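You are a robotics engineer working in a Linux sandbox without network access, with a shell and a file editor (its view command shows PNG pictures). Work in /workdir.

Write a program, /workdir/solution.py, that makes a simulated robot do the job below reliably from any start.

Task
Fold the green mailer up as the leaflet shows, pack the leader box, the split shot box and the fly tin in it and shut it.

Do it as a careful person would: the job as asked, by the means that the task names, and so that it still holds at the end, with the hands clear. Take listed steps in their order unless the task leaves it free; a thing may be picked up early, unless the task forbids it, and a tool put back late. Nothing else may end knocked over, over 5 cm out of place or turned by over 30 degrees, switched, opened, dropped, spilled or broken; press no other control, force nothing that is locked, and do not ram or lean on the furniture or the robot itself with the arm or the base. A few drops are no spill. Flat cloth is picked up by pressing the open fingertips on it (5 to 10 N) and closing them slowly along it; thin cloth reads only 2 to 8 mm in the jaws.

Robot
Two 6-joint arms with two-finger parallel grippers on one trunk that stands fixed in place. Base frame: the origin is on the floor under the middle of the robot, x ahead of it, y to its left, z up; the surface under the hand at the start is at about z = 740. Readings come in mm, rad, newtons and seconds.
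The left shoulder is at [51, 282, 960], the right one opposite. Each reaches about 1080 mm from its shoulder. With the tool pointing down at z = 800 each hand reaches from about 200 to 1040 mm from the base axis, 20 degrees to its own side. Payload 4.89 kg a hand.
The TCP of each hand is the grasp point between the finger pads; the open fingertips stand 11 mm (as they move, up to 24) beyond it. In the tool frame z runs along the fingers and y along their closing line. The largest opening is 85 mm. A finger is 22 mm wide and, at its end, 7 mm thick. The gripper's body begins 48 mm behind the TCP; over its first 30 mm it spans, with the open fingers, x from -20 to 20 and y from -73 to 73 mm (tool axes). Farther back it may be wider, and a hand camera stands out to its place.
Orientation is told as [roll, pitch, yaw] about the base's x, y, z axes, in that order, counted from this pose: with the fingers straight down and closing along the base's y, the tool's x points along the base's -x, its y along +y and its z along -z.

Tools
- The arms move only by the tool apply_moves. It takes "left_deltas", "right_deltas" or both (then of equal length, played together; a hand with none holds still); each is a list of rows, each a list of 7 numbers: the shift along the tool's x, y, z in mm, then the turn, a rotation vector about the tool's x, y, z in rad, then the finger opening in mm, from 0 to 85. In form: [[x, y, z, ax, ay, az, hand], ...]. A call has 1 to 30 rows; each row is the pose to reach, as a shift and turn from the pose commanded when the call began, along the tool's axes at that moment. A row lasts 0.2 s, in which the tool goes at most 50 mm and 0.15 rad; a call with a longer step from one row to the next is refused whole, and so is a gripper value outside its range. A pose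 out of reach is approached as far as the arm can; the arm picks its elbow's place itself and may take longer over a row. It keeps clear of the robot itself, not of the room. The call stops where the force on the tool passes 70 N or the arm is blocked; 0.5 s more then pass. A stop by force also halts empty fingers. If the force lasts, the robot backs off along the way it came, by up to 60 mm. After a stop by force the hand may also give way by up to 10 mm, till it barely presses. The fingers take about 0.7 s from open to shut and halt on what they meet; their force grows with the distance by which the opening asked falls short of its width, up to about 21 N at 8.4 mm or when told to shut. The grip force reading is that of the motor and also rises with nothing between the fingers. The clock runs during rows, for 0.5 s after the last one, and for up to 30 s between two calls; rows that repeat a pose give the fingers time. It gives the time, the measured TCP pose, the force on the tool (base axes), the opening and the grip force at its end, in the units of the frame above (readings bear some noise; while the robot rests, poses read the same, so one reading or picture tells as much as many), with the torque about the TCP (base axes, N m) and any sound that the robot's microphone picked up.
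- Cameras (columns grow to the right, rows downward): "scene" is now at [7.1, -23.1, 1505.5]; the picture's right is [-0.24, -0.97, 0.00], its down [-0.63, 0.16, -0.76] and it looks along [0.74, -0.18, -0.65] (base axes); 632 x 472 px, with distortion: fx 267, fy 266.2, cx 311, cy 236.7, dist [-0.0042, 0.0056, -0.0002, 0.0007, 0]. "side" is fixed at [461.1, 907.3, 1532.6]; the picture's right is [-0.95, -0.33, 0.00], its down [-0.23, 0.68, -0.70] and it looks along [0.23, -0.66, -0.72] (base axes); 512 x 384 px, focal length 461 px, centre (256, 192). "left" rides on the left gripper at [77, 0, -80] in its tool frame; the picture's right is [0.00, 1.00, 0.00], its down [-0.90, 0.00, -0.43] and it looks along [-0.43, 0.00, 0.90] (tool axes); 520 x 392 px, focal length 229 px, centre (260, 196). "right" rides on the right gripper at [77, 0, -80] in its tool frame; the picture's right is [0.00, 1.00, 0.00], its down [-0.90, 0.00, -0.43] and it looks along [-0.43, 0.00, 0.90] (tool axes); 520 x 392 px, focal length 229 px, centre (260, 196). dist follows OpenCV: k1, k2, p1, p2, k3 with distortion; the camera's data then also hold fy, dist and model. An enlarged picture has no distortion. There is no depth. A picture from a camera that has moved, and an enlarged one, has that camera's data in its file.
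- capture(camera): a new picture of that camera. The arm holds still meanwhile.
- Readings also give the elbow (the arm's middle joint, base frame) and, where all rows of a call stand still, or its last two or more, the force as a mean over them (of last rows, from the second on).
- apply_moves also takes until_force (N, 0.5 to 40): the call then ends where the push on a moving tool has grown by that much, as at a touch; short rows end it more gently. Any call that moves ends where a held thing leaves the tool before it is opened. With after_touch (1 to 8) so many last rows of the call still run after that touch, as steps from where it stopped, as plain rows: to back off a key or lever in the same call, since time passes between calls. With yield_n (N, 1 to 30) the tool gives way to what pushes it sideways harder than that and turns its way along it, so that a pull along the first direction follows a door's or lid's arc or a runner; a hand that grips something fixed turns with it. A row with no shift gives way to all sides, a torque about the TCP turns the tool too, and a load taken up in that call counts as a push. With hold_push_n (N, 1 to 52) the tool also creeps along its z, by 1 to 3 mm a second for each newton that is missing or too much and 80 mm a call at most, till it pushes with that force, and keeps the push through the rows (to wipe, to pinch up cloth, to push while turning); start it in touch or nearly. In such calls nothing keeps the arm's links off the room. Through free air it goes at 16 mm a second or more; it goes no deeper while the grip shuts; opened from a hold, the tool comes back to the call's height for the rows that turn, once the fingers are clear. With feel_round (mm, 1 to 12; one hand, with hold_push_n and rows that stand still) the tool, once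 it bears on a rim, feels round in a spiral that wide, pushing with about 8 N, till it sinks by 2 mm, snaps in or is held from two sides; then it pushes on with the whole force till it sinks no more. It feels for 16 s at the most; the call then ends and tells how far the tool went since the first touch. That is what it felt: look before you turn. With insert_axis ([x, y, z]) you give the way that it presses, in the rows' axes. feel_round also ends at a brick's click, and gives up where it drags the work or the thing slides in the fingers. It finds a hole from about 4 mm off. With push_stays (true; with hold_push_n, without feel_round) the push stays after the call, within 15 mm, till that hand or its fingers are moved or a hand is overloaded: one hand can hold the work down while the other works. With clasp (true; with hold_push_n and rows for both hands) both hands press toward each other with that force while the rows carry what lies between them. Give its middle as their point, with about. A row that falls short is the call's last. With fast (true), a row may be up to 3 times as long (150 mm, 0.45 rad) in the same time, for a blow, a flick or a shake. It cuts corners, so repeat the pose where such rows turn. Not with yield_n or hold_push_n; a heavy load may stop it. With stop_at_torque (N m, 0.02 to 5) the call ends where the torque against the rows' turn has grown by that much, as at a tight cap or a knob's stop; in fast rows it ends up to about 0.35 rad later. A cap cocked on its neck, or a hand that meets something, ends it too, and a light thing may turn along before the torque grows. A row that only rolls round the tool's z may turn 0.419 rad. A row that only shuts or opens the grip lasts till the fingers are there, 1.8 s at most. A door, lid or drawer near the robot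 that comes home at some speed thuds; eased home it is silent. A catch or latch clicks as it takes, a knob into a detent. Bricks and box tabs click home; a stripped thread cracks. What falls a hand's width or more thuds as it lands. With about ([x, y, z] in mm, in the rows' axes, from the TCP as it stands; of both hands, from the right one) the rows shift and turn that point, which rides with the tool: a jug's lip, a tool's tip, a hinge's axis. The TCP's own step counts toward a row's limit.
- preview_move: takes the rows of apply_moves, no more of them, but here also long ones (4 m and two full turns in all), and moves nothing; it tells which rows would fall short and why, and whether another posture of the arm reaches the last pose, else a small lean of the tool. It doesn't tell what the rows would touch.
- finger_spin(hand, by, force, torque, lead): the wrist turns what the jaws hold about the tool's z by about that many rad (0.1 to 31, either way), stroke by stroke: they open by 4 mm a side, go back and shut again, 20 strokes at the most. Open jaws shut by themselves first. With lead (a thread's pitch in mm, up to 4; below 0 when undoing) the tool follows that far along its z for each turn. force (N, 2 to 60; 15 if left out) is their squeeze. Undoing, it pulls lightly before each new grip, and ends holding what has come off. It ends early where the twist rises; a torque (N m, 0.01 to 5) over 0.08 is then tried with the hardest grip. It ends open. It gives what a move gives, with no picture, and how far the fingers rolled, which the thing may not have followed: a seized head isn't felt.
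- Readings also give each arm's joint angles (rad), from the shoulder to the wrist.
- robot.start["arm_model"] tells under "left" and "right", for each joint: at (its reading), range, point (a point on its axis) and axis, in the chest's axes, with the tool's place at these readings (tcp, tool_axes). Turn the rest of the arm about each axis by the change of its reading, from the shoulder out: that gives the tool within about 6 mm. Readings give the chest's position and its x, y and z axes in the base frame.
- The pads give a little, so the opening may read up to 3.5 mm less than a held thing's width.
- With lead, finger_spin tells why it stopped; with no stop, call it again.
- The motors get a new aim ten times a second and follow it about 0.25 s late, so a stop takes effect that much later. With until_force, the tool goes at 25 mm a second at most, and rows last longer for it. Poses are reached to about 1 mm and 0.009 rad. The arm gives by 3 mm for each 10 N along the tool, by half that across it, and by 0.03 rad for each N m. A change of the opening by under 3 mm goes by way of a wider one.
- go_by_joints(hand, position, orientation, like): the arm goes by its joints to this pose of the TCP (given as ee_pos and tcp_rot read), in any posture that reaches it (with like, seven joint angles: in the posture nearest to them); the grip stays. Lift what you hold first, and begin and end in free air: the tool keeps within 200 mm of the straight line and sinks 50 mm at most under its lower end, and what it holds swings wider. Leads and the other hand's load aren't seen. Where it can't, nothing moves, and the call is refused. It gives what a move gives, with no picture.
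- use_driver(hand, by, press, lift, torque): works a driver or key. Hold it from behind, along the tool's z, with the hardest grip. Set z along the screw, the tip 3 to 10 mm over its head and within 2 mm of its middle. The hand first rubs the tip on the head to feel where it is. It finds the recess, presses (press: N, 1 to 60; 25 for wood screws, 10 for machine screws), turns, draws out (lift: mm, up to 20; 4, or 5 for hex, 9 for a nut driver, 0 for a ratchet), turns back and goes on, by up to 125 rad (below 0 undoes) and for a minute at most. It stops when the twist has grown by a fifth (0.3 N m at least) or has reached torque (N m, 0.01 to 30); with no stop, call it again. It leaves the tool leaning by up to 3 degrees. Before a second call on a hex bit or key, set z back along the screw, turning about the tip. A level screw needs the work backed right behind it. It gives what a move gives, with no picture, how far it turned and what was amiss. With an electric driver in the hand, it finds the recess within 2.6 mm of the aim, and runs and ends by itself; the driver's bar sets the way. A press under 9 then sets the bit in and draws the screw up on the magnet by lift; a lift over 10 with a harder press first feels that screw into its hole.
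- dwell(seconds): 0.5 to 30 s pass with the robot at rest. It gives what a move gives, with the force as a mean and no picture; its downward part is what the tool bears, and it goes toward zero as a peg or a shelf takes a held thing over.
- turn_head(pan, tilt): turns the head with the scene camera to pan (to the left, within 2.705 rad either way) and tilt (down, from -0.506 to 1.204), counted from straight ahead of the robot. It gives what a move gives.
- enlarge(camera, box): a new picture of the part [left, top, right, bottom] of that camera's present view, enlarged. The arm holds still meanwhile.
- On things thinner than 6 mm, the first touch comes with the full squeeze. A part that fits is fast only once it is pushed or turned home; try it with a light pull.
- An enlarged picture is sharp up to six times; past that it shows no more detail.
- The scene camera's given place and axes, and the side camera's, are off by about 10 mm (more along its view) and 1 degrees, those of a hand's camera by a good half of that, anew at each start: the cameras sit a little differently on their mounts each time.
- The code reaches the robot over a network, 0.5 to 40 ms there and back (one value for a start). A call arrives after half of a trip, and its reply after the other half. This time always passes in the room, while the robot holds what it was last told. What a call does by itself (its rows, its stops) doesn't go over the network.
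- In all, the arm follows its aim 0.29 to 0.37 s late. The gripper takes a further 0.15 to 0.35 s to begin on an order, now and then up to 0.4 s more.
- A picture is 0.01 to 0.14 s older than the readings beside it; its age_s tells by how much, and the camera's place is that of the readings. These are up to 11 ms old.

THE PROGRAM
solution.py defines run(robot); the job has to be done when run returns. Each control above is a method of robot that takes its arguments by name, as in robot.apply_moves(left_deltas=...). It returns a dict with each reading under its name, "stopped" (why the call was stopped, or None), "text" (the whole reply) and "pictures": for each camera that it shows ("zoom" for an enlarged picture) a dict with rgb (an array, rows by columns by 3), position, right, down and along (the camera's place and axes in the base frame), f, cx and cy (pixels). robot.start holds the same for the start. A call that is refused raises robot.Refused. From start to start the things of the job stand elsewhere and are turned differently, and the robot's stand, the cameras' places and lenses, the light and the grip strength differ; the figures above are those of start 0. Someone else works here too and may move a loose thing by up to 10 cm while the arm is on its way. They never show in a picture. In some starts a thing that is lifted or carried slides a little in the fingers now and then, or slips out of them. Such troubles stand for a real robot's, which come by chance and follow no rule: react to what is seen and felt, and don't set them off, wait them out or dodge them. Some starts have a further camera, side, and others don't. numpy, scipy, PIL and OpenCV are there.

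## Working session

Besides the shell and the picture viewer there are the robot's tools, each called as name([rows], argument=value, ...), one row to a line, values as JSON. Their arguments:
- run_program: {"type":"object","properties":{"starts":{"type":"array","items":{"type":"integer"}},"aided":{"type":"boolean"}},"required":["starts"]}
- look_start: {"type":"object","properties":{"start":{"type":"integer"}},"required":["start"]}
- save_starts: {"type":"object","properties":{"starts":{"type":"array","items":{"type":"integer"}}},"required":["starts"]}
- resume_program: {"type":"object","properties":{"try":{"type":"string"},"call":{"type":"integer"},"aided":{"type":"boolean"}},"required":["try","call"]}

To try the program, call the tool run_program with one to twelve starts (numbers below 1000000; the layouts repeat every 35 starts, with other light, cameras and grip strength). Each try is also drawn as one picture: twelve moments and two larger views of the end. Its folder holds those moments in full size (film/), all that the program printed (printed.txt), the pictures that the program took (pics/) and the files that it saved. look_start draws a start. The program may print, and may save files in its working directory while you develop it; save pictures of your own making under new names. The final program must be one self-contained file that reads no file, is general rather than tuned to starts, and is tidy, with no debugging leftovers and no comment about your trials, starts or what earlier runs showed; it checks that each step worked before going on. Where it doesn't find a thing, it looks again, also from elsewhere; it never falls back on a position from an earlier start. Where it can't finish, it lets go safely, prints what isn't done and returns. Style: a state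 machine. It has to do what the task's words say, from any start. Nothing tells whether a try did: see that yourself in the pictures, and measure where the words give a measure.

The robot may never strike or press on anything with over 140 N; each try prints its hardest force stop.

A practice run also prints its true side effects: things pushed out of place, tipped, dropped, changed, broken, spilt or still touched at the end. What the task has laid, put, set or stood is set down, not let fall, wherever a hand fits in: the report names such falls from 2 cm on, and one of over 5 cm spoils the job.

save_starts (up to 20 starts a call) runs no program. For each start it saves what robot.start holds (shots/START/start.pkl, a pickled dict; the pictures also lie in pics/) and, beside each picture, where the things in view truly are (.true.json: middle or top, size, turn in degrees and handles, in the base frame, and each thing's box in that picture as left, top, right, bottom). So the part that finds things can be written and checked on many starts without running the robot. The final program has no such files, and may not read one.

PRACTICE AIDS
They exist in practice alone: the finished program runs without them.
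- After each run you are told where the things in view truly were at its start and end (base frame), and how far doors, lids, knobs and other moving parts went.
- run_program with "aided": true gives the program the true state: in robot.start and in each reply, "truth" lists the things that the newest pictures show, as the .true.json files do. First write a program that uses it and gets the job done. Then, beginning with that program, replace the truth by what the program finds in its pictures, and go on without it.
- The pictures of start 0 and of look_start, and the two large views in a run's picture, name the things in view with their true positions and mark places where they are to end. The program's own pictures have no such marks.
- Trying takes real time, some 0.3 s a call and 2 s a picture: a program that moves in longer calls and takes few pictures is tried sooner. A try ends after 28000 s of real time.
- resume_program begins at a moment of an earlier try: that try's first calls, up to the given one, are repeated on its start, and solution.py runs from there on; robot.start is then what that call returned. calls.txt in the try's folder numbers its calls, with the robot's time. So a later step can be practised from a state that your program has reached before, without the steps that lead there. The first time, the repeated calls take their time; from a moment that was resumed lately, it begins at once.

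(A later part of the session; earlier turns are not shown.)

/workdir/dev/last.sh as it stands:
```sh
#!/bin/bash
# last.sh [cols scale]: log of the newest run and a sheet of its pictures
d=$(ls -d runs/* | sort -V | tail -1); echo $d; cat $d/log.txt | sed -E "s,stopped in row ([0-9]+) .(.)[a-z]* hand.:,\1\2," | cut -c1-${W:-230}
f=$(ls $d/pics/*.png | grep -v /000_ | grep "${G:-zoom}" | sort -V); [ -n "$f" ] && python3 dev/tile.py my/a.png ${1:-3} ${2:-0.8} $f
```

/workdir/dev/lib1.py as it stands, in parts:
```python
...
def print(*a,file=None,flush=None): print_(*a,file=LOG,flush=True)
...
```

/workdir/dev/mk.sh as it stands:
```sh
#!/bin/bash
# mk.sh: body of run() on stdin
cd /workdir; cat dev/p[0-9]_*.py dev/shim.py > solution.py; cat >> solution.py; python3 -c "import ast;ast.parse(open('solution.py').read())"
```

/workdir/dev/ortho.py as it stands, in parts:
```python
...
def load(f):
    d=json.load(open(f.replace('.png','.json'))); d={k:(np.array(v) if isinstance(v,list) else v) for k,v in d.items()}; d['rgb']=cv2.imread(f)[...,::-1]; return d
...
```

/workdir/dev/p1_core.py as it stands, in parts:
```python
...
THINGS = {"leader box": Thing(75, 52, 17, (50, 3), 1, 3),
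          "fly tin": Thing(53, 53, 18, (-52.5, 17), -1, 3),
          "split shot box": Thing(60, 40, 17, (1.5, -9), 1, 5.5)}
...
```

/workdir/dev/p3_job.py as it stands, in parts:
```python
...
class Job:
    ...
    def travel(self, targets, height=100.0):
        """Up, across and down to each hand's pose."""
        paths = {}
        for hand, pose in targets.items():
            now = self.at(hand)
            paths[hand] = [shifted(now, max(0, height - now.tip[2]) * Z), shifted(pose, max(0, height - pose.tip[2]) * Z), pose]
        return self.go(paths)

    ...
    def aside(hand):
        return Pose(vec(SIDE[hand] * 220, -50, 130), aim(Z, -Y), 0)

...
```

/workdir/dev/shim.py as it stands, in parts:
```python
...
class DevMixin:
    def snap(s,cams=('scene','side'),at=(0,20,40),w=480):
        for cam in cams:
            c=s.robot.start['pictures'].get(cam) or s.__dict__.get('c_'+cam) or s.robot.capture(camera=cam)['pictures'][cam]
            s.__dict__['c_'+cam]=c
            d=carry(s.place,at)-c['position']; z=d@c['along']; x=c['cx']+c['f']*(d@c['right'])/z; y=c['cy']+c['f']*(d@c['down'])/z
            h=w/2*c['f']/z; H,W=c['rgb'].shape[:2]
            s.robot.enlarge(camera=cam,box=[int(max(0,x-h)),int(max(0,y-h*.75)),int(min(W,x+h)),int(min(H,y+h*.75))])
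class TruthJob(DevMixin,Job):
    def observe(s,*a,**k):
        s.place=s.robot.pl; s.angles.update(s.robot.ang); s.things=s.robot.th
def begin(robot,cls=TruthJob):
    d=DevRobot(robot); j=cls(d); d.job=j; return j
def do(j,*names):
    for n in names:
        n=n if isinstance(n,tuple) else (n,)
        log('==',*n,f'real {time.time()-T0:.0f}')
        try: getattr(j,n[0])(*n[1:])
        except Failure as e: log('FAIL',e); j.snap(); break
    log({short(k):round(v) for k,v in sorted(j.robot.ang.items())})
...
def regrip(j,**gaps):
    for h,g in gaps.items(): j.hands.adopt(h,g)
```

```bash
cd /workdir && cat dev/chk.py dev/t1.py dev/tile.py; ls runs | tail -5; cat runs/031_start16/log.txt | cut -c1-200 | tail -70
```

```text
"""dry run of Job stages with a fake robot; reports how near the gripper comes to panels"""
import glob,numpy as np
exec(''.join(open(f).read() for f in sorted(glob.glob('/workdir/dev/p[0-9]_*.py'))))
np.set_printoptions(precision=0,suppress=True)
def body_points(gap):
    g=gap/2; L=tip_length(gap); P=[]
    def line(*pts):
        for a,b in zip(pts,pts[1:]): P.append(np.linspace(a,b,14))
    for x in (0,13): line((x,g+32,51),(x,63+g*.24,L+66),(x,63+g*.24,L+80),(x,40,L+92))
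    line((19,g+7,42),(19,13,L+76))
    for h in np.arange(L+70,260,6): P.append(np.array([(37*np.cos(t),40*np.sin(t),h) for t in np.linspace(0,1.57,8)]))
    P=np.vstack(P); P=np.vstack([P*(i,j,-1) for i in(-1,1) for j in(-1,1)])
    box=lambda x,y,h:np.array(np.meshgrid(np.linspace(*x,6),np.linspace(*y,6),-np.linspace(*h,8))).reshape(3,-1).T
    return np.vstack([P,box((65,95),(-21,21),(L+84,L+125)),box((-55,-32),(-18,18),(L+84,L+125))])
def clearance(pose,angles,skip=()):
    out={}; F=panel_frames(angles)
    for part,pts in (('f',finger_points(pose.gap)),('b',body_points(pose.gap))):
        W=pose.tip+pts@pose.axes.T
        if part=='b': out['table/b']=W[:,2].min()
        for n,p in PANELS.items():
            if n in skip and part=='f': continue
            q=carry(np.linalg.inv(F[n]),W); q=q[abs(q[:,2]-1.5)<25]
            if not len(q): continue
            a=p.outline; d=np.roll(a,-1,0)-a; t=np.clip(((q[:,None,:2]-a)*d).sum(2)/(d*d).sum(1),0,1)
            e=np.linalg.norm(q[:,None,:2]-a-t[...,None]*d,axis=2).min(1)*~within(a,q)
            out[n+'/'+part]=np.hypot(e,np.maximum(abs(q[:,2]-1.5)-1.5,0)).min()
    return out
def hands_apart(a,b):
    from scipy.spatial import cKDTree
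    A,B=(p.tip+np.vstack([finger_points(p.gap),body_points(p.gap)])@p.axes.T for p in (a,b))
    return cKDTree(A).query(B)[0].min()
class Dry(Job):
    def __init__(s,angles,lim=7):
        s.place=np.eye(4); s.angles=dict(angles); s.hands=Hands.__new__(Hands); s.hands.aimed={h:s.aside(h) for h in HANDS}; s.hands.wait=lambda t:None; s.skip=('base',); s.n=0; s.lim=lim
    def snap(s,*a,**k): pass
    def observe(s,*a,**k): pass
    def really_at(s,h): return s.at(h)
    def rub_up(s,*a): pass
    def go(s,paths,step=45,spin=.14):
        rows=s.hands.interpolate(paths,8,.14); s.n+=1; worst={}
        for i in range(len(next(iter(rows.values())))):
            for h in rows:
                s.hands.aimed[h]=rows[h][i]
                for k,d in clearance(rows[h][i],s.angles,s.skip).items(): worst[h[0]+':'+k]=min(worst.get(h[0]+':'+k,99),d)
            worst['hands']=min(worst.get('hands',99),hands_apart(*s.hands.aimed.values())-10)
        w={k:round(d) for k,d in worst.items() if d<s.lim}
        if w: print(' go',s.n,w)
        return True
def arm_points(hand,pose):
    """world pose -> wrist3 centre, wrist2 centre, forearm end, elbow, shoulder; reach margin"""
    s=SIDE[hand]; z=pose.axes[:,2]; W=pose.tip-(tip_length(pose.gap)+242)*z; S=vec(60,-s*420,960)
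    d=(W-S)[:2]; a=np.arctan2(d[1],d[0])-s*np.arcsin(127/np.linalg.norm(d)); fwd=vec(np.cos(a),np.sin(a),0); left=np.cross(Z,fwd)
    a5=unit(np.cross(z,left)); V=W-100*a5; E=V-s*127*left
    r=np.linalg.norm(E-S); e=(E-S)/r; x=(425**2-392**2+r*r)/(2*r); h=np.sqrt(max(0,425**2-x*x)); K=S+x*e+h*np.cross(e,left)
    roll=np.degrees(np.arctan2(-pose.axes[:,0]@np.cross(z,a5),-pose.axes[:,0]@a5))
    return dict(W=W,V=V,E=E,K=K,S=S,margin=817-r,roll=roll,sing=np.degrees(np.arccos(abs(z@left))),a5=a5,left=left)
def arm_caps(hand,pose):
    A=arm_points(hand,pose); z=pose.axes[:,2]; s=SIDE[hand]
    segs=[(A['W']-50*z,A['W']+100*z),(A['V']-50*A['a5'],A['W']),(A['E']-s*50*A['left'],A['V']),(A['E'],A['K'])]
    return np.vstack([np.linspace(a,b,12) for a,b in segs]),A
_go=Dry.go
def go2(s,paths,step=45,spin=.14):
    rows=s.hands.interpolate(paths,15,.14); cur=dict(s.hands.aimed); w={}; P=getattr(s,'world',table_frame(700,-60,-90))
    for i in range(len(next(iter(rows.values())))):
        cur.update({h:rows[h][i] for h in rows}); C={h:arm_caps(h,placed(P,cur[h])) for h in HANDS}
        for h in rows:
            pts,A=C[h]
            for k,v,lim in (('wall',pts[:,1].min()+560,10),('armz',pts[:,2].min()-740-45,25),('reach',A['margin'],15),('roll',175-abs(A['roll']),10),('sing',A['sing'],20)):
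                if v<lim: w[h[0]+':'+k]=min(w.get(h[0]+':'+k,999),round(v))
        d=np.linalg.norm(C['left'][0][:,None]-C['right'][0],axis=2).min()-90
        if d<25: w['arms']=min(w.get('arms',999),round(d))
    _go(s,paths,step,spin)
    if w: print(' go',s.n,'ARM',w)
Dry.go=go2
import pickle,json,glob,time
exec(open('/workdir/dev/chk.py').read()); np.set_printoptions(precision=1)
T=[]
for s in range(35):
    d=pickle.load(open(f'shots/{s}/start.pkl','rb')); tr={t['name']:t for f in glob.glob(f'shots/{s}/pics/*.true.json') for t in json.load(open(f))['things']}
    M={c:np.eye(4) for c in CAMERAS}; V=[]
    for c in CAMERAS:
        v=View(c,d['pictures'][c],(0,0),M); px=Chart((600,-500),(1000,500),10).pixels(v); ok=v.shows(px); l=sample(v.light,px)[ok]
        V.append(View(c,d['pictures'][c],np.median(sample(v.tint,px)[ok][l>np.median(l)],0),M))
    t0=time.time(); m,q=locate_mailer(V[0],{}); t1=time.time(); m=fit_edges(m,V[:1],(15,8,4)); m=fit_edges(m,V,(30,20,12,8,5,3,3),cameras=CAMERAS); g=tr['green mailer']
    e,r=find_table(V[0]); out=[]
    for n in THINGS:
        f,k=find_thing(V[0],n,Chart((e,r),(e+560,560),2.)); out.append('-' if f is None else f"{np.linalg.norm(f[:2,3]-tr[n]['centre'][:2]):.0f}/{k:.2f}" if n in tr else '?')
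    print(s,f'{q:.2f}',vec(m.x-g['centre'][0],m.y-g['centre'][1],(m.yaw-g['yaw']+180)%360-180),f'{support(m,V)[1].mean():.2f}',e,r,*out,f'{t1-t0:.1f} {time.time()-t1:.1f}')
    im=sample(d['pictures']['scene']['rgb'],TABLE.pixels(V[0])); c=find_clutter(V[0]); im[c]=im[c]//2+(0,0,127); im[TABLE.x==e]=255; im[TABLE.y==r]=255; T.append(im[::-1,::-1])
cv2.imwrite('my/a.png',np.vstack([np.hstack([T[i] for i in r]) for r in ((0,10,11),(13,14,26),(20,32,33))])[...,::-1])
import sys,glob
from PIL import Image,ImageDraw
# tile.py out cols scale files...
out,cols,sc=sys.argv[1],int(sys.argv[2]),float(sys.argv[3]); fs=sys.argv[4:]
ims=[Image.open(f).convert('RGB') for f in fs]
ims=[i.resize((int(i.width*sc),int(i.height*sc)),Image.LANCZOS) for i in ims]
w=max(i.width for i in ims);h=max(i.height for i in ims)
W=Image.new('RGB',(w*cols,h*((len(ims)+cols-1)//cols)))
for k,(i,f) in enumerate(zip(ims,fs)):
    ImageDraw.Draw(i).text((3,3),f.split('/')[-1],fill='cyan'); W.paste(i,(k%cols*w,k//cols*h))
W.save(out)
027_start16
028_start16
029_start16
030_start16
031_start16
 126 t386 | 
 127 t387 L(-96,-9,84.6)g0 | 
 128 t390 L(-221,-51,128.5)g0 | 
 129 t391 R(34,5,16.0)g0 | 
{'B': 85, 'F': 85, 'lbe': 90, 'lfe': 89, 'liw': 86, 'llw': 1, 'low': 90, 'lwt': 93, 'lid': 1, 'rbe': 89, 'rfe': 89, 'riw': 87, 'rlw': 0, 'row': 90, 'rwt': 93}
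== pack leader box real 552
 130 t395 R(256,175,39.7)g76 | M=(746,-98,-76,0) rlw=-1
 131 t396 R(256,174,7.9)g76 | 
 132 t398 R(255,173,8.4)g51 | 
 133 t399 R(254,173,28.3)g51 | 
 134 t402 R(228,-40,103.6)g51 | lbe=89
 135 t404 R(25,-7,101.8)g51 | lea=(-4,-38,99,174,17) lid=0
 136 t406 R(42,6,39.4)g51 fR(-5,12,32) | F=84 M=(744,-99,-76,5) lea=(12,-29,44,159,46) liw=88 lwt=92 riw=88 rwt=92
 137 t407 R(47,0,20.2)g59 fR(-0,0,6) | M=(737,-103,-78,2) lea=(11,-22,42,158,42) lwt=91 rwt=91
 138 t410 R(21,-8,107.5)g58 | M=(734,-104,-79,0) lea=(11,-20,40,157,45)
 139 t411 R(220,-50,132.3)g0 | 
== pack fly tin real 570
 140 t413 L(-296,-67,33.4)g77 | 
 141 t414 L(-295,-66,3.5)g77 | 
 142 t416 L(-295,-67,5.0)g52 | 
 143 t417 L(-296,-67,25.1)g52 | 
 144 t419 L(-229,-41,100.4)g52 | 
 145 t421 L(-31,8,101.7)g52 | fly=(-29,12,107,-49,17)
 146 t423 L(-48,13,19.7)g52 fL(-0,2,4) | M=(734,-105,-79,0) fly=(-48,18,25,-49,16) lea=(13,-21,40,163,44)
 147 t424 L(-49,13,15.6)g59 fL(0,0,4) | M=(730,-107,-79,0) fly=(-52,22,12,-52,0) lea=(15,-21,40,161,45)
 148 t427 L(-27,5,103.3)g59 | lea=(16,-21,40,161,45)
 149 t428 L(-221,-52,128.4)g0 | 
== pack split shot box real 586
 150 t430 R(230,-208,39.7)g65 | 
 151 t432 R(229,-210,9.7)g64 | 
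 152 t433 R(229,-209,10.0)g40 | 
 153 t434 R(228,-210,30.2)g40 | 
 154 t436 R(229,-40,102.9)g40 | 
 155 t439 R(-23,-20,104.8)g40 | spl=(-23,-16,105,-169,17)
 156 t442 R(-3,-12,28.2)g40 fR(-0,-2,15) | lea=(23,-12,12,-169,3) spl=(-4,-8,28,-169,17)
 157 t443 R(-2,-13,18.7)g46 | lea=(25,-11,11,-170,0) spl=(-6,-7,27,-169,41)
 158 t445 R(-26,-23,106.5)g46 | fly=(-54,22,12,-53,0) lea=(26,-12,11,-170,0) spl=(-9,-7,23,-170,47)
 159 t448 R(217,-49,131.0)g0 | 
== snap ('scene',) (0, 0, 20) 260 real 604
{'B': 85, 'F': 84, 'lbe': 89, 'lfe': 89, 'liw': 88, 'llw': 1, 'low': 90, 'lwt': 91, 'lid': 0, 'rbe': 89, 'rfe': 89, 'riw': 88, 'rlw': -1, 'row': 90, 'rwt': 91, 'T': 0}
== fold_wing right real 605
 161 t452 L(-103,-16,73.9)g50 R(217,-49,131.3)g0 | 
 162 t454 L(-100,-16,64.4)g51 fL(-3,-2,26) | M=(731,-107,-79,0) lbe=90 lfe=91 liw=89
 163 t458 R(112,105,123.4)g0 | lbe=91 spl=(-9,-7,23,-170,46)
 164 t463 R(50,42,115.1)g0 | lid=-3 llw=0 rlw=165
 165 t473 | fly=(-54,21,12,-53,0) lea=(26,-11,11,-170,0) rlw=164 spl=(-8,-8,23,-170,46)
 166 t476 R(216,-50,130.9)g0 | B=87 M=(731,-108,-79,0) fly=(-55,21,12,-53,0) lid=-2 rlw=98
 167 t478 L(-100,-16,68.4)g50 | lbe=89 lfe=89 lwt=90 stopped in row 4 (left hand): HELD
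 168 t480 L(-99,-15,75.6)g50 R(220,-50,130.6)g0 | 
 169 t483 L(-221,-50,130.3)g0 | 
== fold_wing left real 649
 170 t487 L(-220,-49,130.8)g0 R(103,-16,74.8)g50 | 
 171 t488 R(101,-16,64.1)g52 fR(2,-3,27) | rbe=90 rfe=91
 172 t491 L(-111,100,126.1)g0 | spl=(-8,-7,23,-170,45)
 173 t498 L(-52,39,115.2)g0 fL(-1,-2,-0) | M=(732,-107,-79,0) fly=(-54,22,12,-53,0) lea=(26,-12,11,-170,0) lid=-3 liw=90 llw=159 spl=(-8,-8,23,-170,45)
 174 t507 | fly=(-54,23,12,-53,0) lea=(26,-11,11,-170,0) spl=(-9,-8,23,-170,45)
 175 t511 L(-218,-51,130.1)g0 | fly=(-54,22,12,-53,0) lea=(26,-12,11,-170,0) lid=-2 llw=95
 176 t512 R(99,-17,68.8)g50 | fly=(-54,21,12,-53,0) lea=(26,-13,11,-170,0) rbe=89 rfe=89 stopped in row 4 (right hand): HELD
 177 t514 L(-220,-51,130.6)g0 R(100,-16,76.4)g50 | 
 178 t517 R(220,-51,129.8)g0 | spl=(-8,-8,23,-170,45)
== fold_flap left real 695
 179 t521 L(-221,-51,130.6)g0 R(104,-17,76.1)g50 | spl=(-9,-8,23,-170,45)
 180 t523 R(102,-17,64.2)g50 fR(3,-5,26) | rbe=90 rfe=90
 181 t527 L(-33,51,245.6)g50 | M=(733,-106,-79,0) fly=(-54,22,12,-53,0) lea=(26,-12,11,-170,0) lid=-1 spl=(-9,-7,23,-170,44) left hand out of reach, approached as far as the arm can: row 14 (row 14: j
FAIL a hand was held up on its way
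{'B': 87, 'F': 84, 'lbe': 89, 'lfe': 89, 'liw': 90, 'llw': 95, 'low': 90, 'lwt': 90, 'lid': -1, 'rbe': 90, 'rfe': 90, 'riw': 88, 'rlw': 98, 'row': 90, 'rwt': 91, 'T': 0}
== shut_lid left real 709
 184 t529 L(-22,57,229.4)g47 |  left hand out of reach, approached as far as the arm can: row 2 (row 2: joint 3 at its end (1 is at the shoulder); short by 22.0 mm and 0.087 rad)
FAIL a hand was held up on its way
{'B': 87, 'F': 84, 'lbe': 89, 'lfe': 89, 'liw': 90, 'llw': 95, 'low': 90, 'lwt': 90, 'lid': -1, 'rbe': 90, 'rfe': 90, 'riw': 88, 'rlw': 98, 'row': 90, 'rwt': 91, 'T': 0}
```

View /workdir/my/a.png

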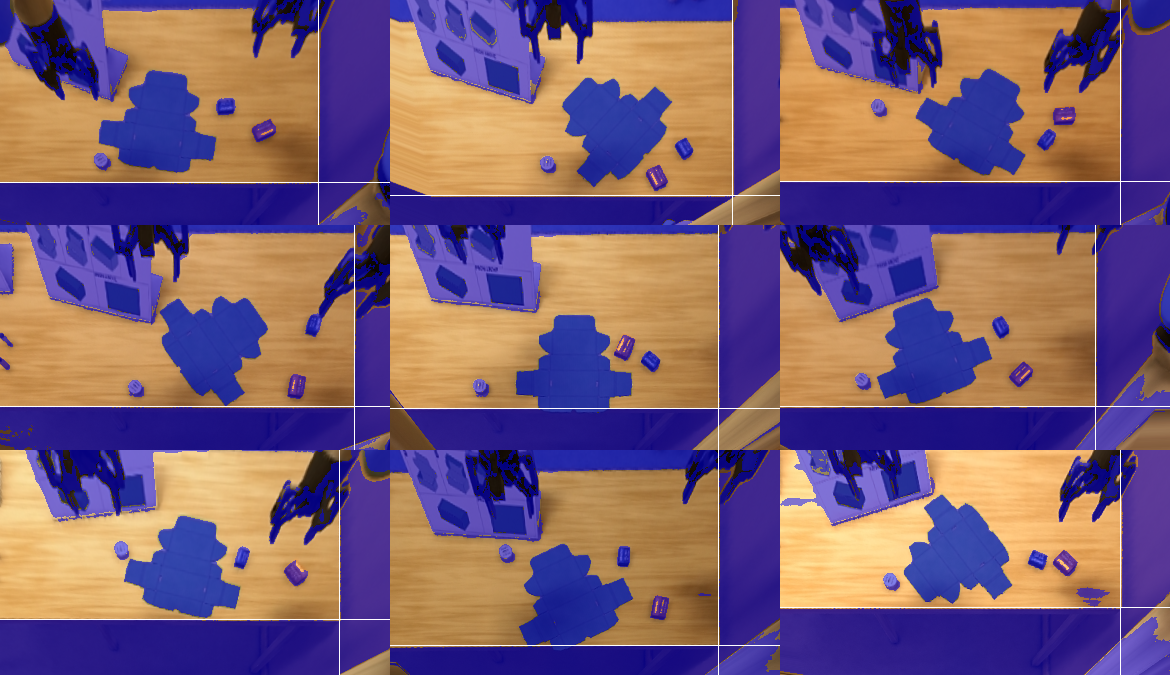

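View /workdir/start0/pics/000_scene.png

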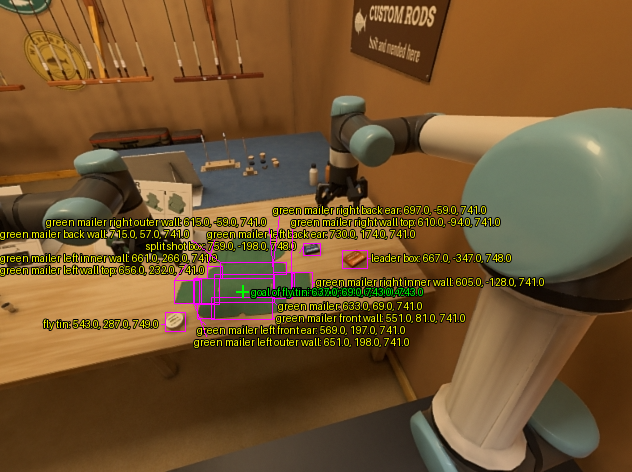

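```bash
cd /workdir && dev/mk.sh <<'E'
def run(robot):
    j=begin(robot); j.observe(); regrip(j,left=0,right=0)
    j.travel({'right':j.aside('right')})
    j.snap(('scene',),(0,0,20),300); j.observe()
    do(j,*[('pack',n) for n in THINGS],('snap',('scene',),(0,0,20),260),('fold_wing','right'),('fold_wing','left'),('fold_flap','left'),('snap',('scene','side'),(0,0,100),400),('shut_lid','left'),('snap',('scene','side'),(0,0,40),300))
E
sed -n 125,135p runs/031_start16/calls.txt | cut -c1-120
python3 - <<'E'
import json,glob
z=set()
for s in range(35):
    for f in glob.glob(f'/workdir/shots/{s}/pics/*scene.true.json'):
        for t in json.load(open(f))['things']:
            if t['name']=='green mailer': z.add(tuple(t['foot_top_z']))
print(z)
E
```

```text
125 384.3 s apply_moves
126 385.9 s dwell
127 387.3 s apply_moves
128 390.3 s apply_moves
129 391.3 s apply_moves
130 395.0 s apply_moves
131 396.2 s apply_moves
132 397.6 s apply_moves
133 398.7 s apply_moves
134 401.7 s apply_moves
135 403.7 s apply_moves
{(740.0, 743.0)}
```

resume_program(try="031_start16", call=129, aided=true)

```text
start 16: the program ran to its end; ended at 603 s after 80 calls; force stops 0; side effects: none; picture: runs/032_start16/film.png
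truly, at the start (base frame, mm): green mailer middle [701.0, -79.0, 741.0], turned -95.0 degrees; leader box middle [863.0, -352.0, 748.0], turned 107.0 degrees; green mailer inside top [705.0, -79.0, 743.0], turned -95.0 degrees; split shot box middle [573.0, -371.0, 748.0], turned -164.0 degrees; fly tin middle [615.0, 174.0, 749.0], turned -50.0 degrees; green mailer right inner wall middle [682.0, -277.0, 741.0], turned to -0.0 degrees (shut 90.0, open 0.0); green mailer right wall top middle [685.0, -243.0, 741.0], turned to -0.0 degrees (shut 90.0, open 0.0); green mailer right outer wall middle [688.0, -208.0, 741.0], turned to -0.0 degrees (shut 90.0, open 0.0); green mailer right front ear middle [608.0, -188.0, 741.0], turned to -0.0 degrees (shut 90.0, open 0.0); green mailer left inner wall middle [720.0, 119.0, 741.0], turned to -0.0 degrees (shut 90.0, open 0.0); green mailer left front ear middle [631.0, 46.0, 741.0], turned to -0.0 degrees (shut 90.0, open 0.0); green mailer left wall top middle [716.0, 85.0, 741.0], turned to -0.0 degrees (shut 90.0, open 0.0); green mailer left outer wall middle [713.0, 51.0, 741.0], turned to -0.0 degrees (shut 90.0, open 0.0); green mailer right back ear middle [771.0, -203.0, 741.0], turned to 0.0 degrees (shut 90.0, open 0.0); green mailer left back ear middle [793.0, 31.0, 741.0], turned to 0.0 degrees (shut 90.0, open 0.0); green mailer front wall middle [618.0, -71.0, 741.0], turned to 0.0 degrees (shut 90.0, open 0.0)
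truly, at the end (base frame, mm): green mailer middle [717.0, -75.0, 741.0], turned -95.0 degrees; leader box middle [714.0, -124.0, 751.0], turned 174.0 degrees; green mailer inside top [720.0, -75.0, 743.0], turned -95.0 degrees; fly tin middle [739.0, -27.0, 752.0], turned -50.0 degrees; green mailer left wall top middle [725.0, 20.0, 804.0], turned to 91.9 degrees (shut 90.0, open 0.0); green mailer right wall top middle [708.0, -170.0, 804.0], turned to 91.9 degrees (shut 90.0, open 0.0); green mailer left front ear middle [693.0, 23.0, 774.0], turned to 89.4 degrees (shut 90.0, open 0.0); green mailer right front ear middle [676.0, -167.0, 774.0], turned to 89.4 degrees (shut 90.0, open 0.0); green mailer left outer wall middle [725.0, 23.0, 773.0], turned to 89.6 degrees (shut 90.0, open 0.0); green mailer right outer wall middle [708.0, -173.0, 773.0], turned to 89.6 degrees (shut 90.0, open 0.0); green mailer left inner wall middle [725.0, 16.0, 774.0], turned to 87.4 degrees (shut 90.0, open 0.0); green mailer right inner wall middle [708.0, -166.0, 774.0], turned to 87.5 degrees (shut 90.0, open 0.0); green mailer left lid wing middle [725.0, 8.0, 780.0], turned to 100.0 degrees (shut 90.0, open 0.0); green mailer right lid wing middle [710.0, -159.0, 780.0], turned to 96.7 degrees (shut 90.0, open 0.0); green mailer left back ear middle [753.0, 17.0, 771.0], turned to 89.5 degrees (shut 90.0, open 0.0); green mailer right back ear middle [736.0, -172.0, 771.0], turned to 89.5 degrees (shut 90.0, open 0.0)
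truly, parts that move: green mailer right inner wall turns from 90 (shut) to 0 (open) degrees: -0 at the start, -0.2 to 99.5 on the way, 87.5 at the end; green mailer right wall top turns from 90 (shut) to 0 (open) degrees: -0 at the start, -3 to 96.7 on the way, 91.9 at the end; green mailer right outer wall turns from 90 (shut) to 0 (open) degrees: -0 at the start, -0 to 90.6 on the way, 89.6 at the end; green mailer right front ear turns from 90 (shut) to 0 (open) degrees: -0 at the start, -21.7 to 151 on the way, 89.4 at the end; green mailer left inner wall turns from 90 (shut) to 0 (open) degrees: -0 at the start, -0.2 to 103.2 on the way, 87.4 at the end; green mailer left front ear turns from 90 (shut) to 0 (open) degrees: -0 at the start, -21.7 to 157.5 on the way, 89.4 at the end; green mailer left wall top turns from 90 (shut) to 0 (open) degrees: -0 at the start, -2.4 to 93.2 on the way, 91.9 at the end; green mailer left outer wall turns from 90 (shut) to 0 (open) degrees: -0 at the start, -0.1 to 91.9 on the way, 89.6 at the end
```

```bash
cd /workdir && W=190 dev/last.sh 3 0.7
```

```text
runs/032_start16
 1 t394 R(220,-51,129.3)g0 | M=(712,-77,-95,0) lfe=89 liw=86 llw=1 low=90 lwt=93 rbe=89 rfe=89 riw=87 row=90 rwt=93
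== pack leader box real 537
 4 t397 R(259,173,36.0)g76 | lbe=89
 5 t398 R(257,171,4.6)g76 | 
 6 t399 R(257,171,5.6)g50 | 
 7 t400 R(257,172,25.6)g50 | 
 8 t403 R(229,-40,101.9)g50 | 
 9 t406 R(26,-8,103.5)g50 | B=85 F=85 lea=(25,-3,104,174,17) lid=1
 10 t408 R(46,-3,20.1)g50 fR(1,-0,3) | lea=(46,2,20,173,17)
 11 t409 R(47,-2,16.8)g58 | lea=(49,2,11,174,0)
 12 t412 R(24,-10,104.2)g58 | 
 13 t413 R(217,-50,128.9)g0 | 
== pack fly tin real 555
 14 t415 L(-240,-123,36.8)g77 | 
 15 t416 L(-242,-124,5.8)g77 | 
 16 t417 L(-241,-123,7.8)g52 | 
 17 t418 L(-241,-124,27.3)g52 | 
 18 t420 L(-230,-39,102.2)g52 | 
 19 t422 L(-30,7,100.8)g52 | fly=(-29,11,104,-49,17)
 20 t425 L(-50,13,17.0)g52 | fly=(-49,17,20,-49,17)
 21 t426 L(-49,14,16.2)g59 | fly=(-50,18,12,-50,0)
 22 t428 L(-25,5,105.6)g59 | 
 23 t430 L(-218,-51,130.1)g0 | 
== pack split shot box real 570
 24 t432 R(306,-121,37.8)g65 | 
 25 t433 R(305,-120,7.1)g64 | 
 26 t434 R(305,-121,7.9)g40 | 
 27 t436 R(305,-120,28.2)g40 | 
 28 t438 R(230,-42,100.2)g40 | 
 29 t441 R(-21,-21,101.6)g40 | spl=(-22,-14,103,175,17)
 30 t443 R(-2,-16,17.9)g40 | spl=(-3,-9,19,175,17)
 31 t444 R(-1,-15,16.4)g46 | spl=(0,-9,11,176,0)
 32 t447 R(-25,-21,104.8)g46 | 
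 33 t449 R(219,-51,127.8)g0 | 
== snap ('scene',) (0, 0, 20) 260 real 589
== fold_wing right real 590
 35 t453 L(-101,-16,74.6)g50 R(219,-51,127.9)g0 | 
 36 t454 L(-100,-15,64.2)g52 fL(-2,-3,26) | lbe=91 lea=(49,2,12,174,0) lfe=90
 37 t458 R(113,102,119.1)g0 | M=(713,-77,-95,0) fly=(-49,18,12,-50,0) lbe=90 spl=(0,-10,11,176,0)
 38 t465 R(52,42,114.3)g0 | fly=(-50,18,12,-50,0) lea=(49,1,12,174,0) lid=-3 llw=-1 rlw=164 rwt=92 spl=(0,-9,12,176,0)
 39 t474 | lea=(49,2,12,174,0) rlw=162
 40 t478 R(220,-52,129.0)g0 | B=87 lid=-2 rlw=97 spl=(0,-9,11,176,0)
 41 t479 L(-99,-15,68.2)g50 | lbe=89 lea=(49,2,11,174,0) lfe=89 4l HELD
 42 t481 L(-100,-15,75.4)g50 R(220,-51,130.4)g0 | 
 43 t484 L(-220,-50,130.3)g0 | 
== fold_wing left real 631
 44 t488 L(-220,-50,131.1)g0 R(103,-19,74.9)g50 | spl=(-1,-9,11,176,0)
 45 t489 R(101,-18,64.0)g52 fR(4,-2,25) | rbe=90 rfe=90
 46 t492 L(-108,99,125.8)g0 | fly=(-50,19,12,-50,0) spl=(0,-9,11,176,0)
 47 t499 L(-51,38,115.7)g0 | M=(714,-77,-95,0) fly=(-50,18,12,-50,0) lid=-4 liw=87 llw=169 lwt=92
 48 t508 | fly=(-50,19,12,-50,0) lea=(49,1,11,174,0) llw=168
 49 t512 L(-218,-50,129.6)g0 | B=91 fly=(-50,18,12,-50,0) lid=-2 llw=100 spl=(0,-10,11,176,0)
 50 t513 R(101,-19,67.1)g50 | fly=(-51,18,12,-50,0) lid=-1 rbe=89 spl=(-1,-10,11,176,0) 4r HELD
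 51 t515 L(-221,-51,130.7)g0 R(100,-17,76.4)g50 | 
 52 t519 R(220,-50,129.9)g0 | 
== fold_flap left real 669
 53 t522 L(-221,-51,131.0)g0 R(102,-18,74.4)g50 | 
 54 t524 R(101,-17,63.8)g51 fR(5,-7,27) | M=(715,-77,-95,0) lea=(49,2,11,174,0) rbe=90
 55 t529 L(-9,47,239.8)g50 | rbe=91 rfe=91 spl=(-1,-9,11,176,0)
 56 t530 L(-11,47,199.4)g50 | fly=(-50,18,12,-50,0) lea=(48,2,11,174,0)
 57 t532 L(-11,49,200.0)g3 | M=(715,-76,-95,0) lea=(49,2,11,174,0) lid=0
 58 t536 L(-11,21,174.0)g3 fL(4,-1,-0) fR(3,-2,26) | B=90 M=(716,-76,-95,0) T=77 lea=(49,1,11,174,0) lid=-3 spl=(0,-10,11,175,0)
 59 t541 | lea=(49,2,11,174,0) lid=-2 spl=(-1,-9,11,175,0)
 60 t543 L(-10,17,151.0)g50 fL(2,-1,2) | T=66 fly=(-50,17,12,-50,0) lea=(49,1,11,174,0) lid=5
 61 t547 L(-10,4,142.5)g51 fL(0,-2,10) | T=114 fly=(-51,17,12,-50,0) lid=6 spl=(-1,-9,11,176,0)
 62 t553 | T=115
 63 t557 L(-10,13,205.2)g50 | T=67 fly=(-51,18,12,-50,0) lea=(49,2,11,174,0) lid=2
== snap ('scene', 'side') (0, 0, 100) 400 real 711
== shut_lid left real 713
 67 t559 L(-10,51,212.7)g47 | fly=(-50,19,12,-50,0)
 68 t562 L(-10,47,154.2)g55 fL(0,-1,3) | T=108 lea=(48,1,11,174,0)
 69 t569 L(-11,-23,85.3)g42 fL(-1,3,3) | M=(716,-75,-95,0) T=110 fly=(-50,18,12,-50,0) lea=(49,1,11,174,0) lid=61 rbe=90 rfe=90
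 70 t570 L(-11,-39,91.9)g60 fL(1,1,2) | F=84 T=101 fly=(-50,17,12,-50,0) lid=63
 71 t573 L(-10,-45,60.2)g60 fL(-2,-0,2) | T=88 lid=91
 72 t585 | fly=(-50,19,12,-50,0) spl=(0,-9,11,176,0)
 73 t587 L(-10,-45,95.1)g60 | lea=(49,2,11,174,0)
 74 t591 L(-218,-52,129.6)g0 | B=91 fly=(-50,18,12,-50,0) spl=(0,-10,11,176,0)
 75 t593 R(100,-16,65.8)g49 | M=(717,-75,-95,0) rfe=89 riw=88 4r HELD
 76 t594 L(-220,-51,130.3)g0 R(101,-16,75.3)g49 | 
 77 t597 R(219,-50,129.5)g0 | lbe=90
 78 t603 | 
== snap ('scene', 'side') (0, 0, 40) 300 real 802
{'B': 91, 'F': 84, 'lbe': 90, 'lfe': 89, 'liw': 87, 'llw': 100, 'low': 90, 'lwt': 92, 'lid': 91, 'rbe': 90, 'rfe': 89, 'riw': 88, 'rlw': 97, 'row': 90, 'rwt': 92, 'T': 88}
```

View /workdir/my/a.png

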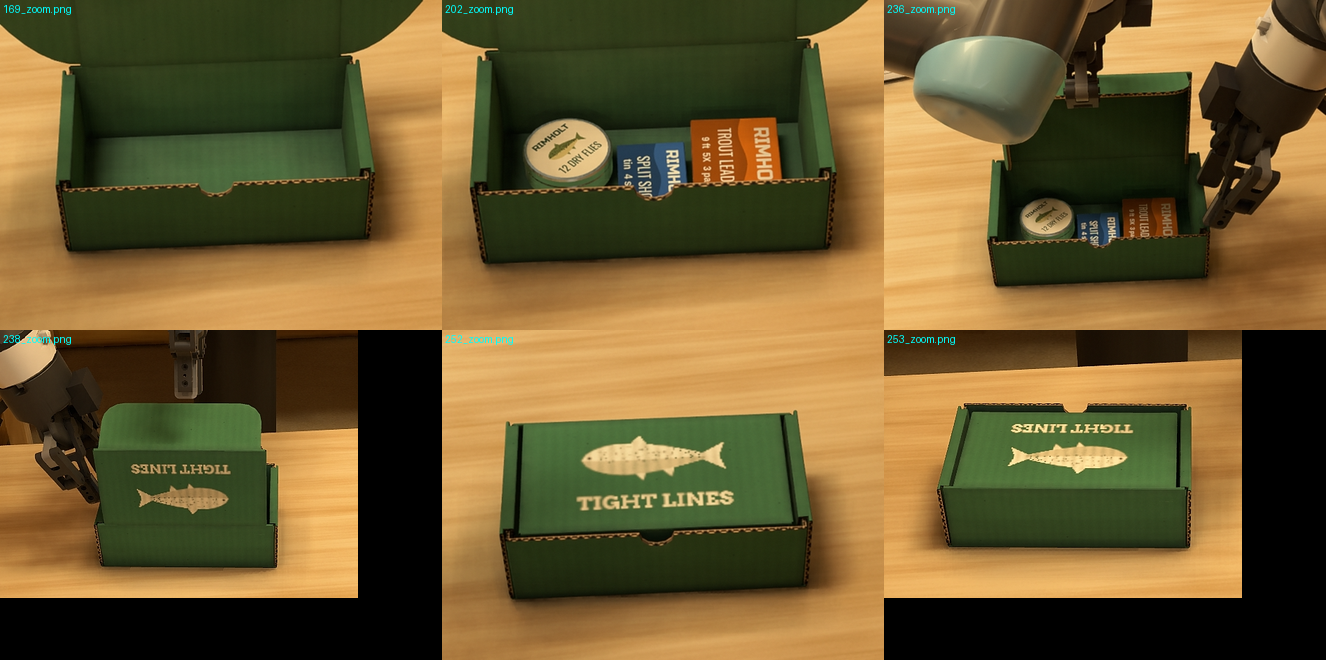

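```bash
cd /workdir; ls my | head -50; ls runs/001*/pics runs/002*/pics | head -30
```

```text
a.png
m0.png
m12.png
m24.pngls: cannot access 'runs/001*/pics': No such file or directory
ls: cannot access 'runs/002*/pics': No such file or directory
```

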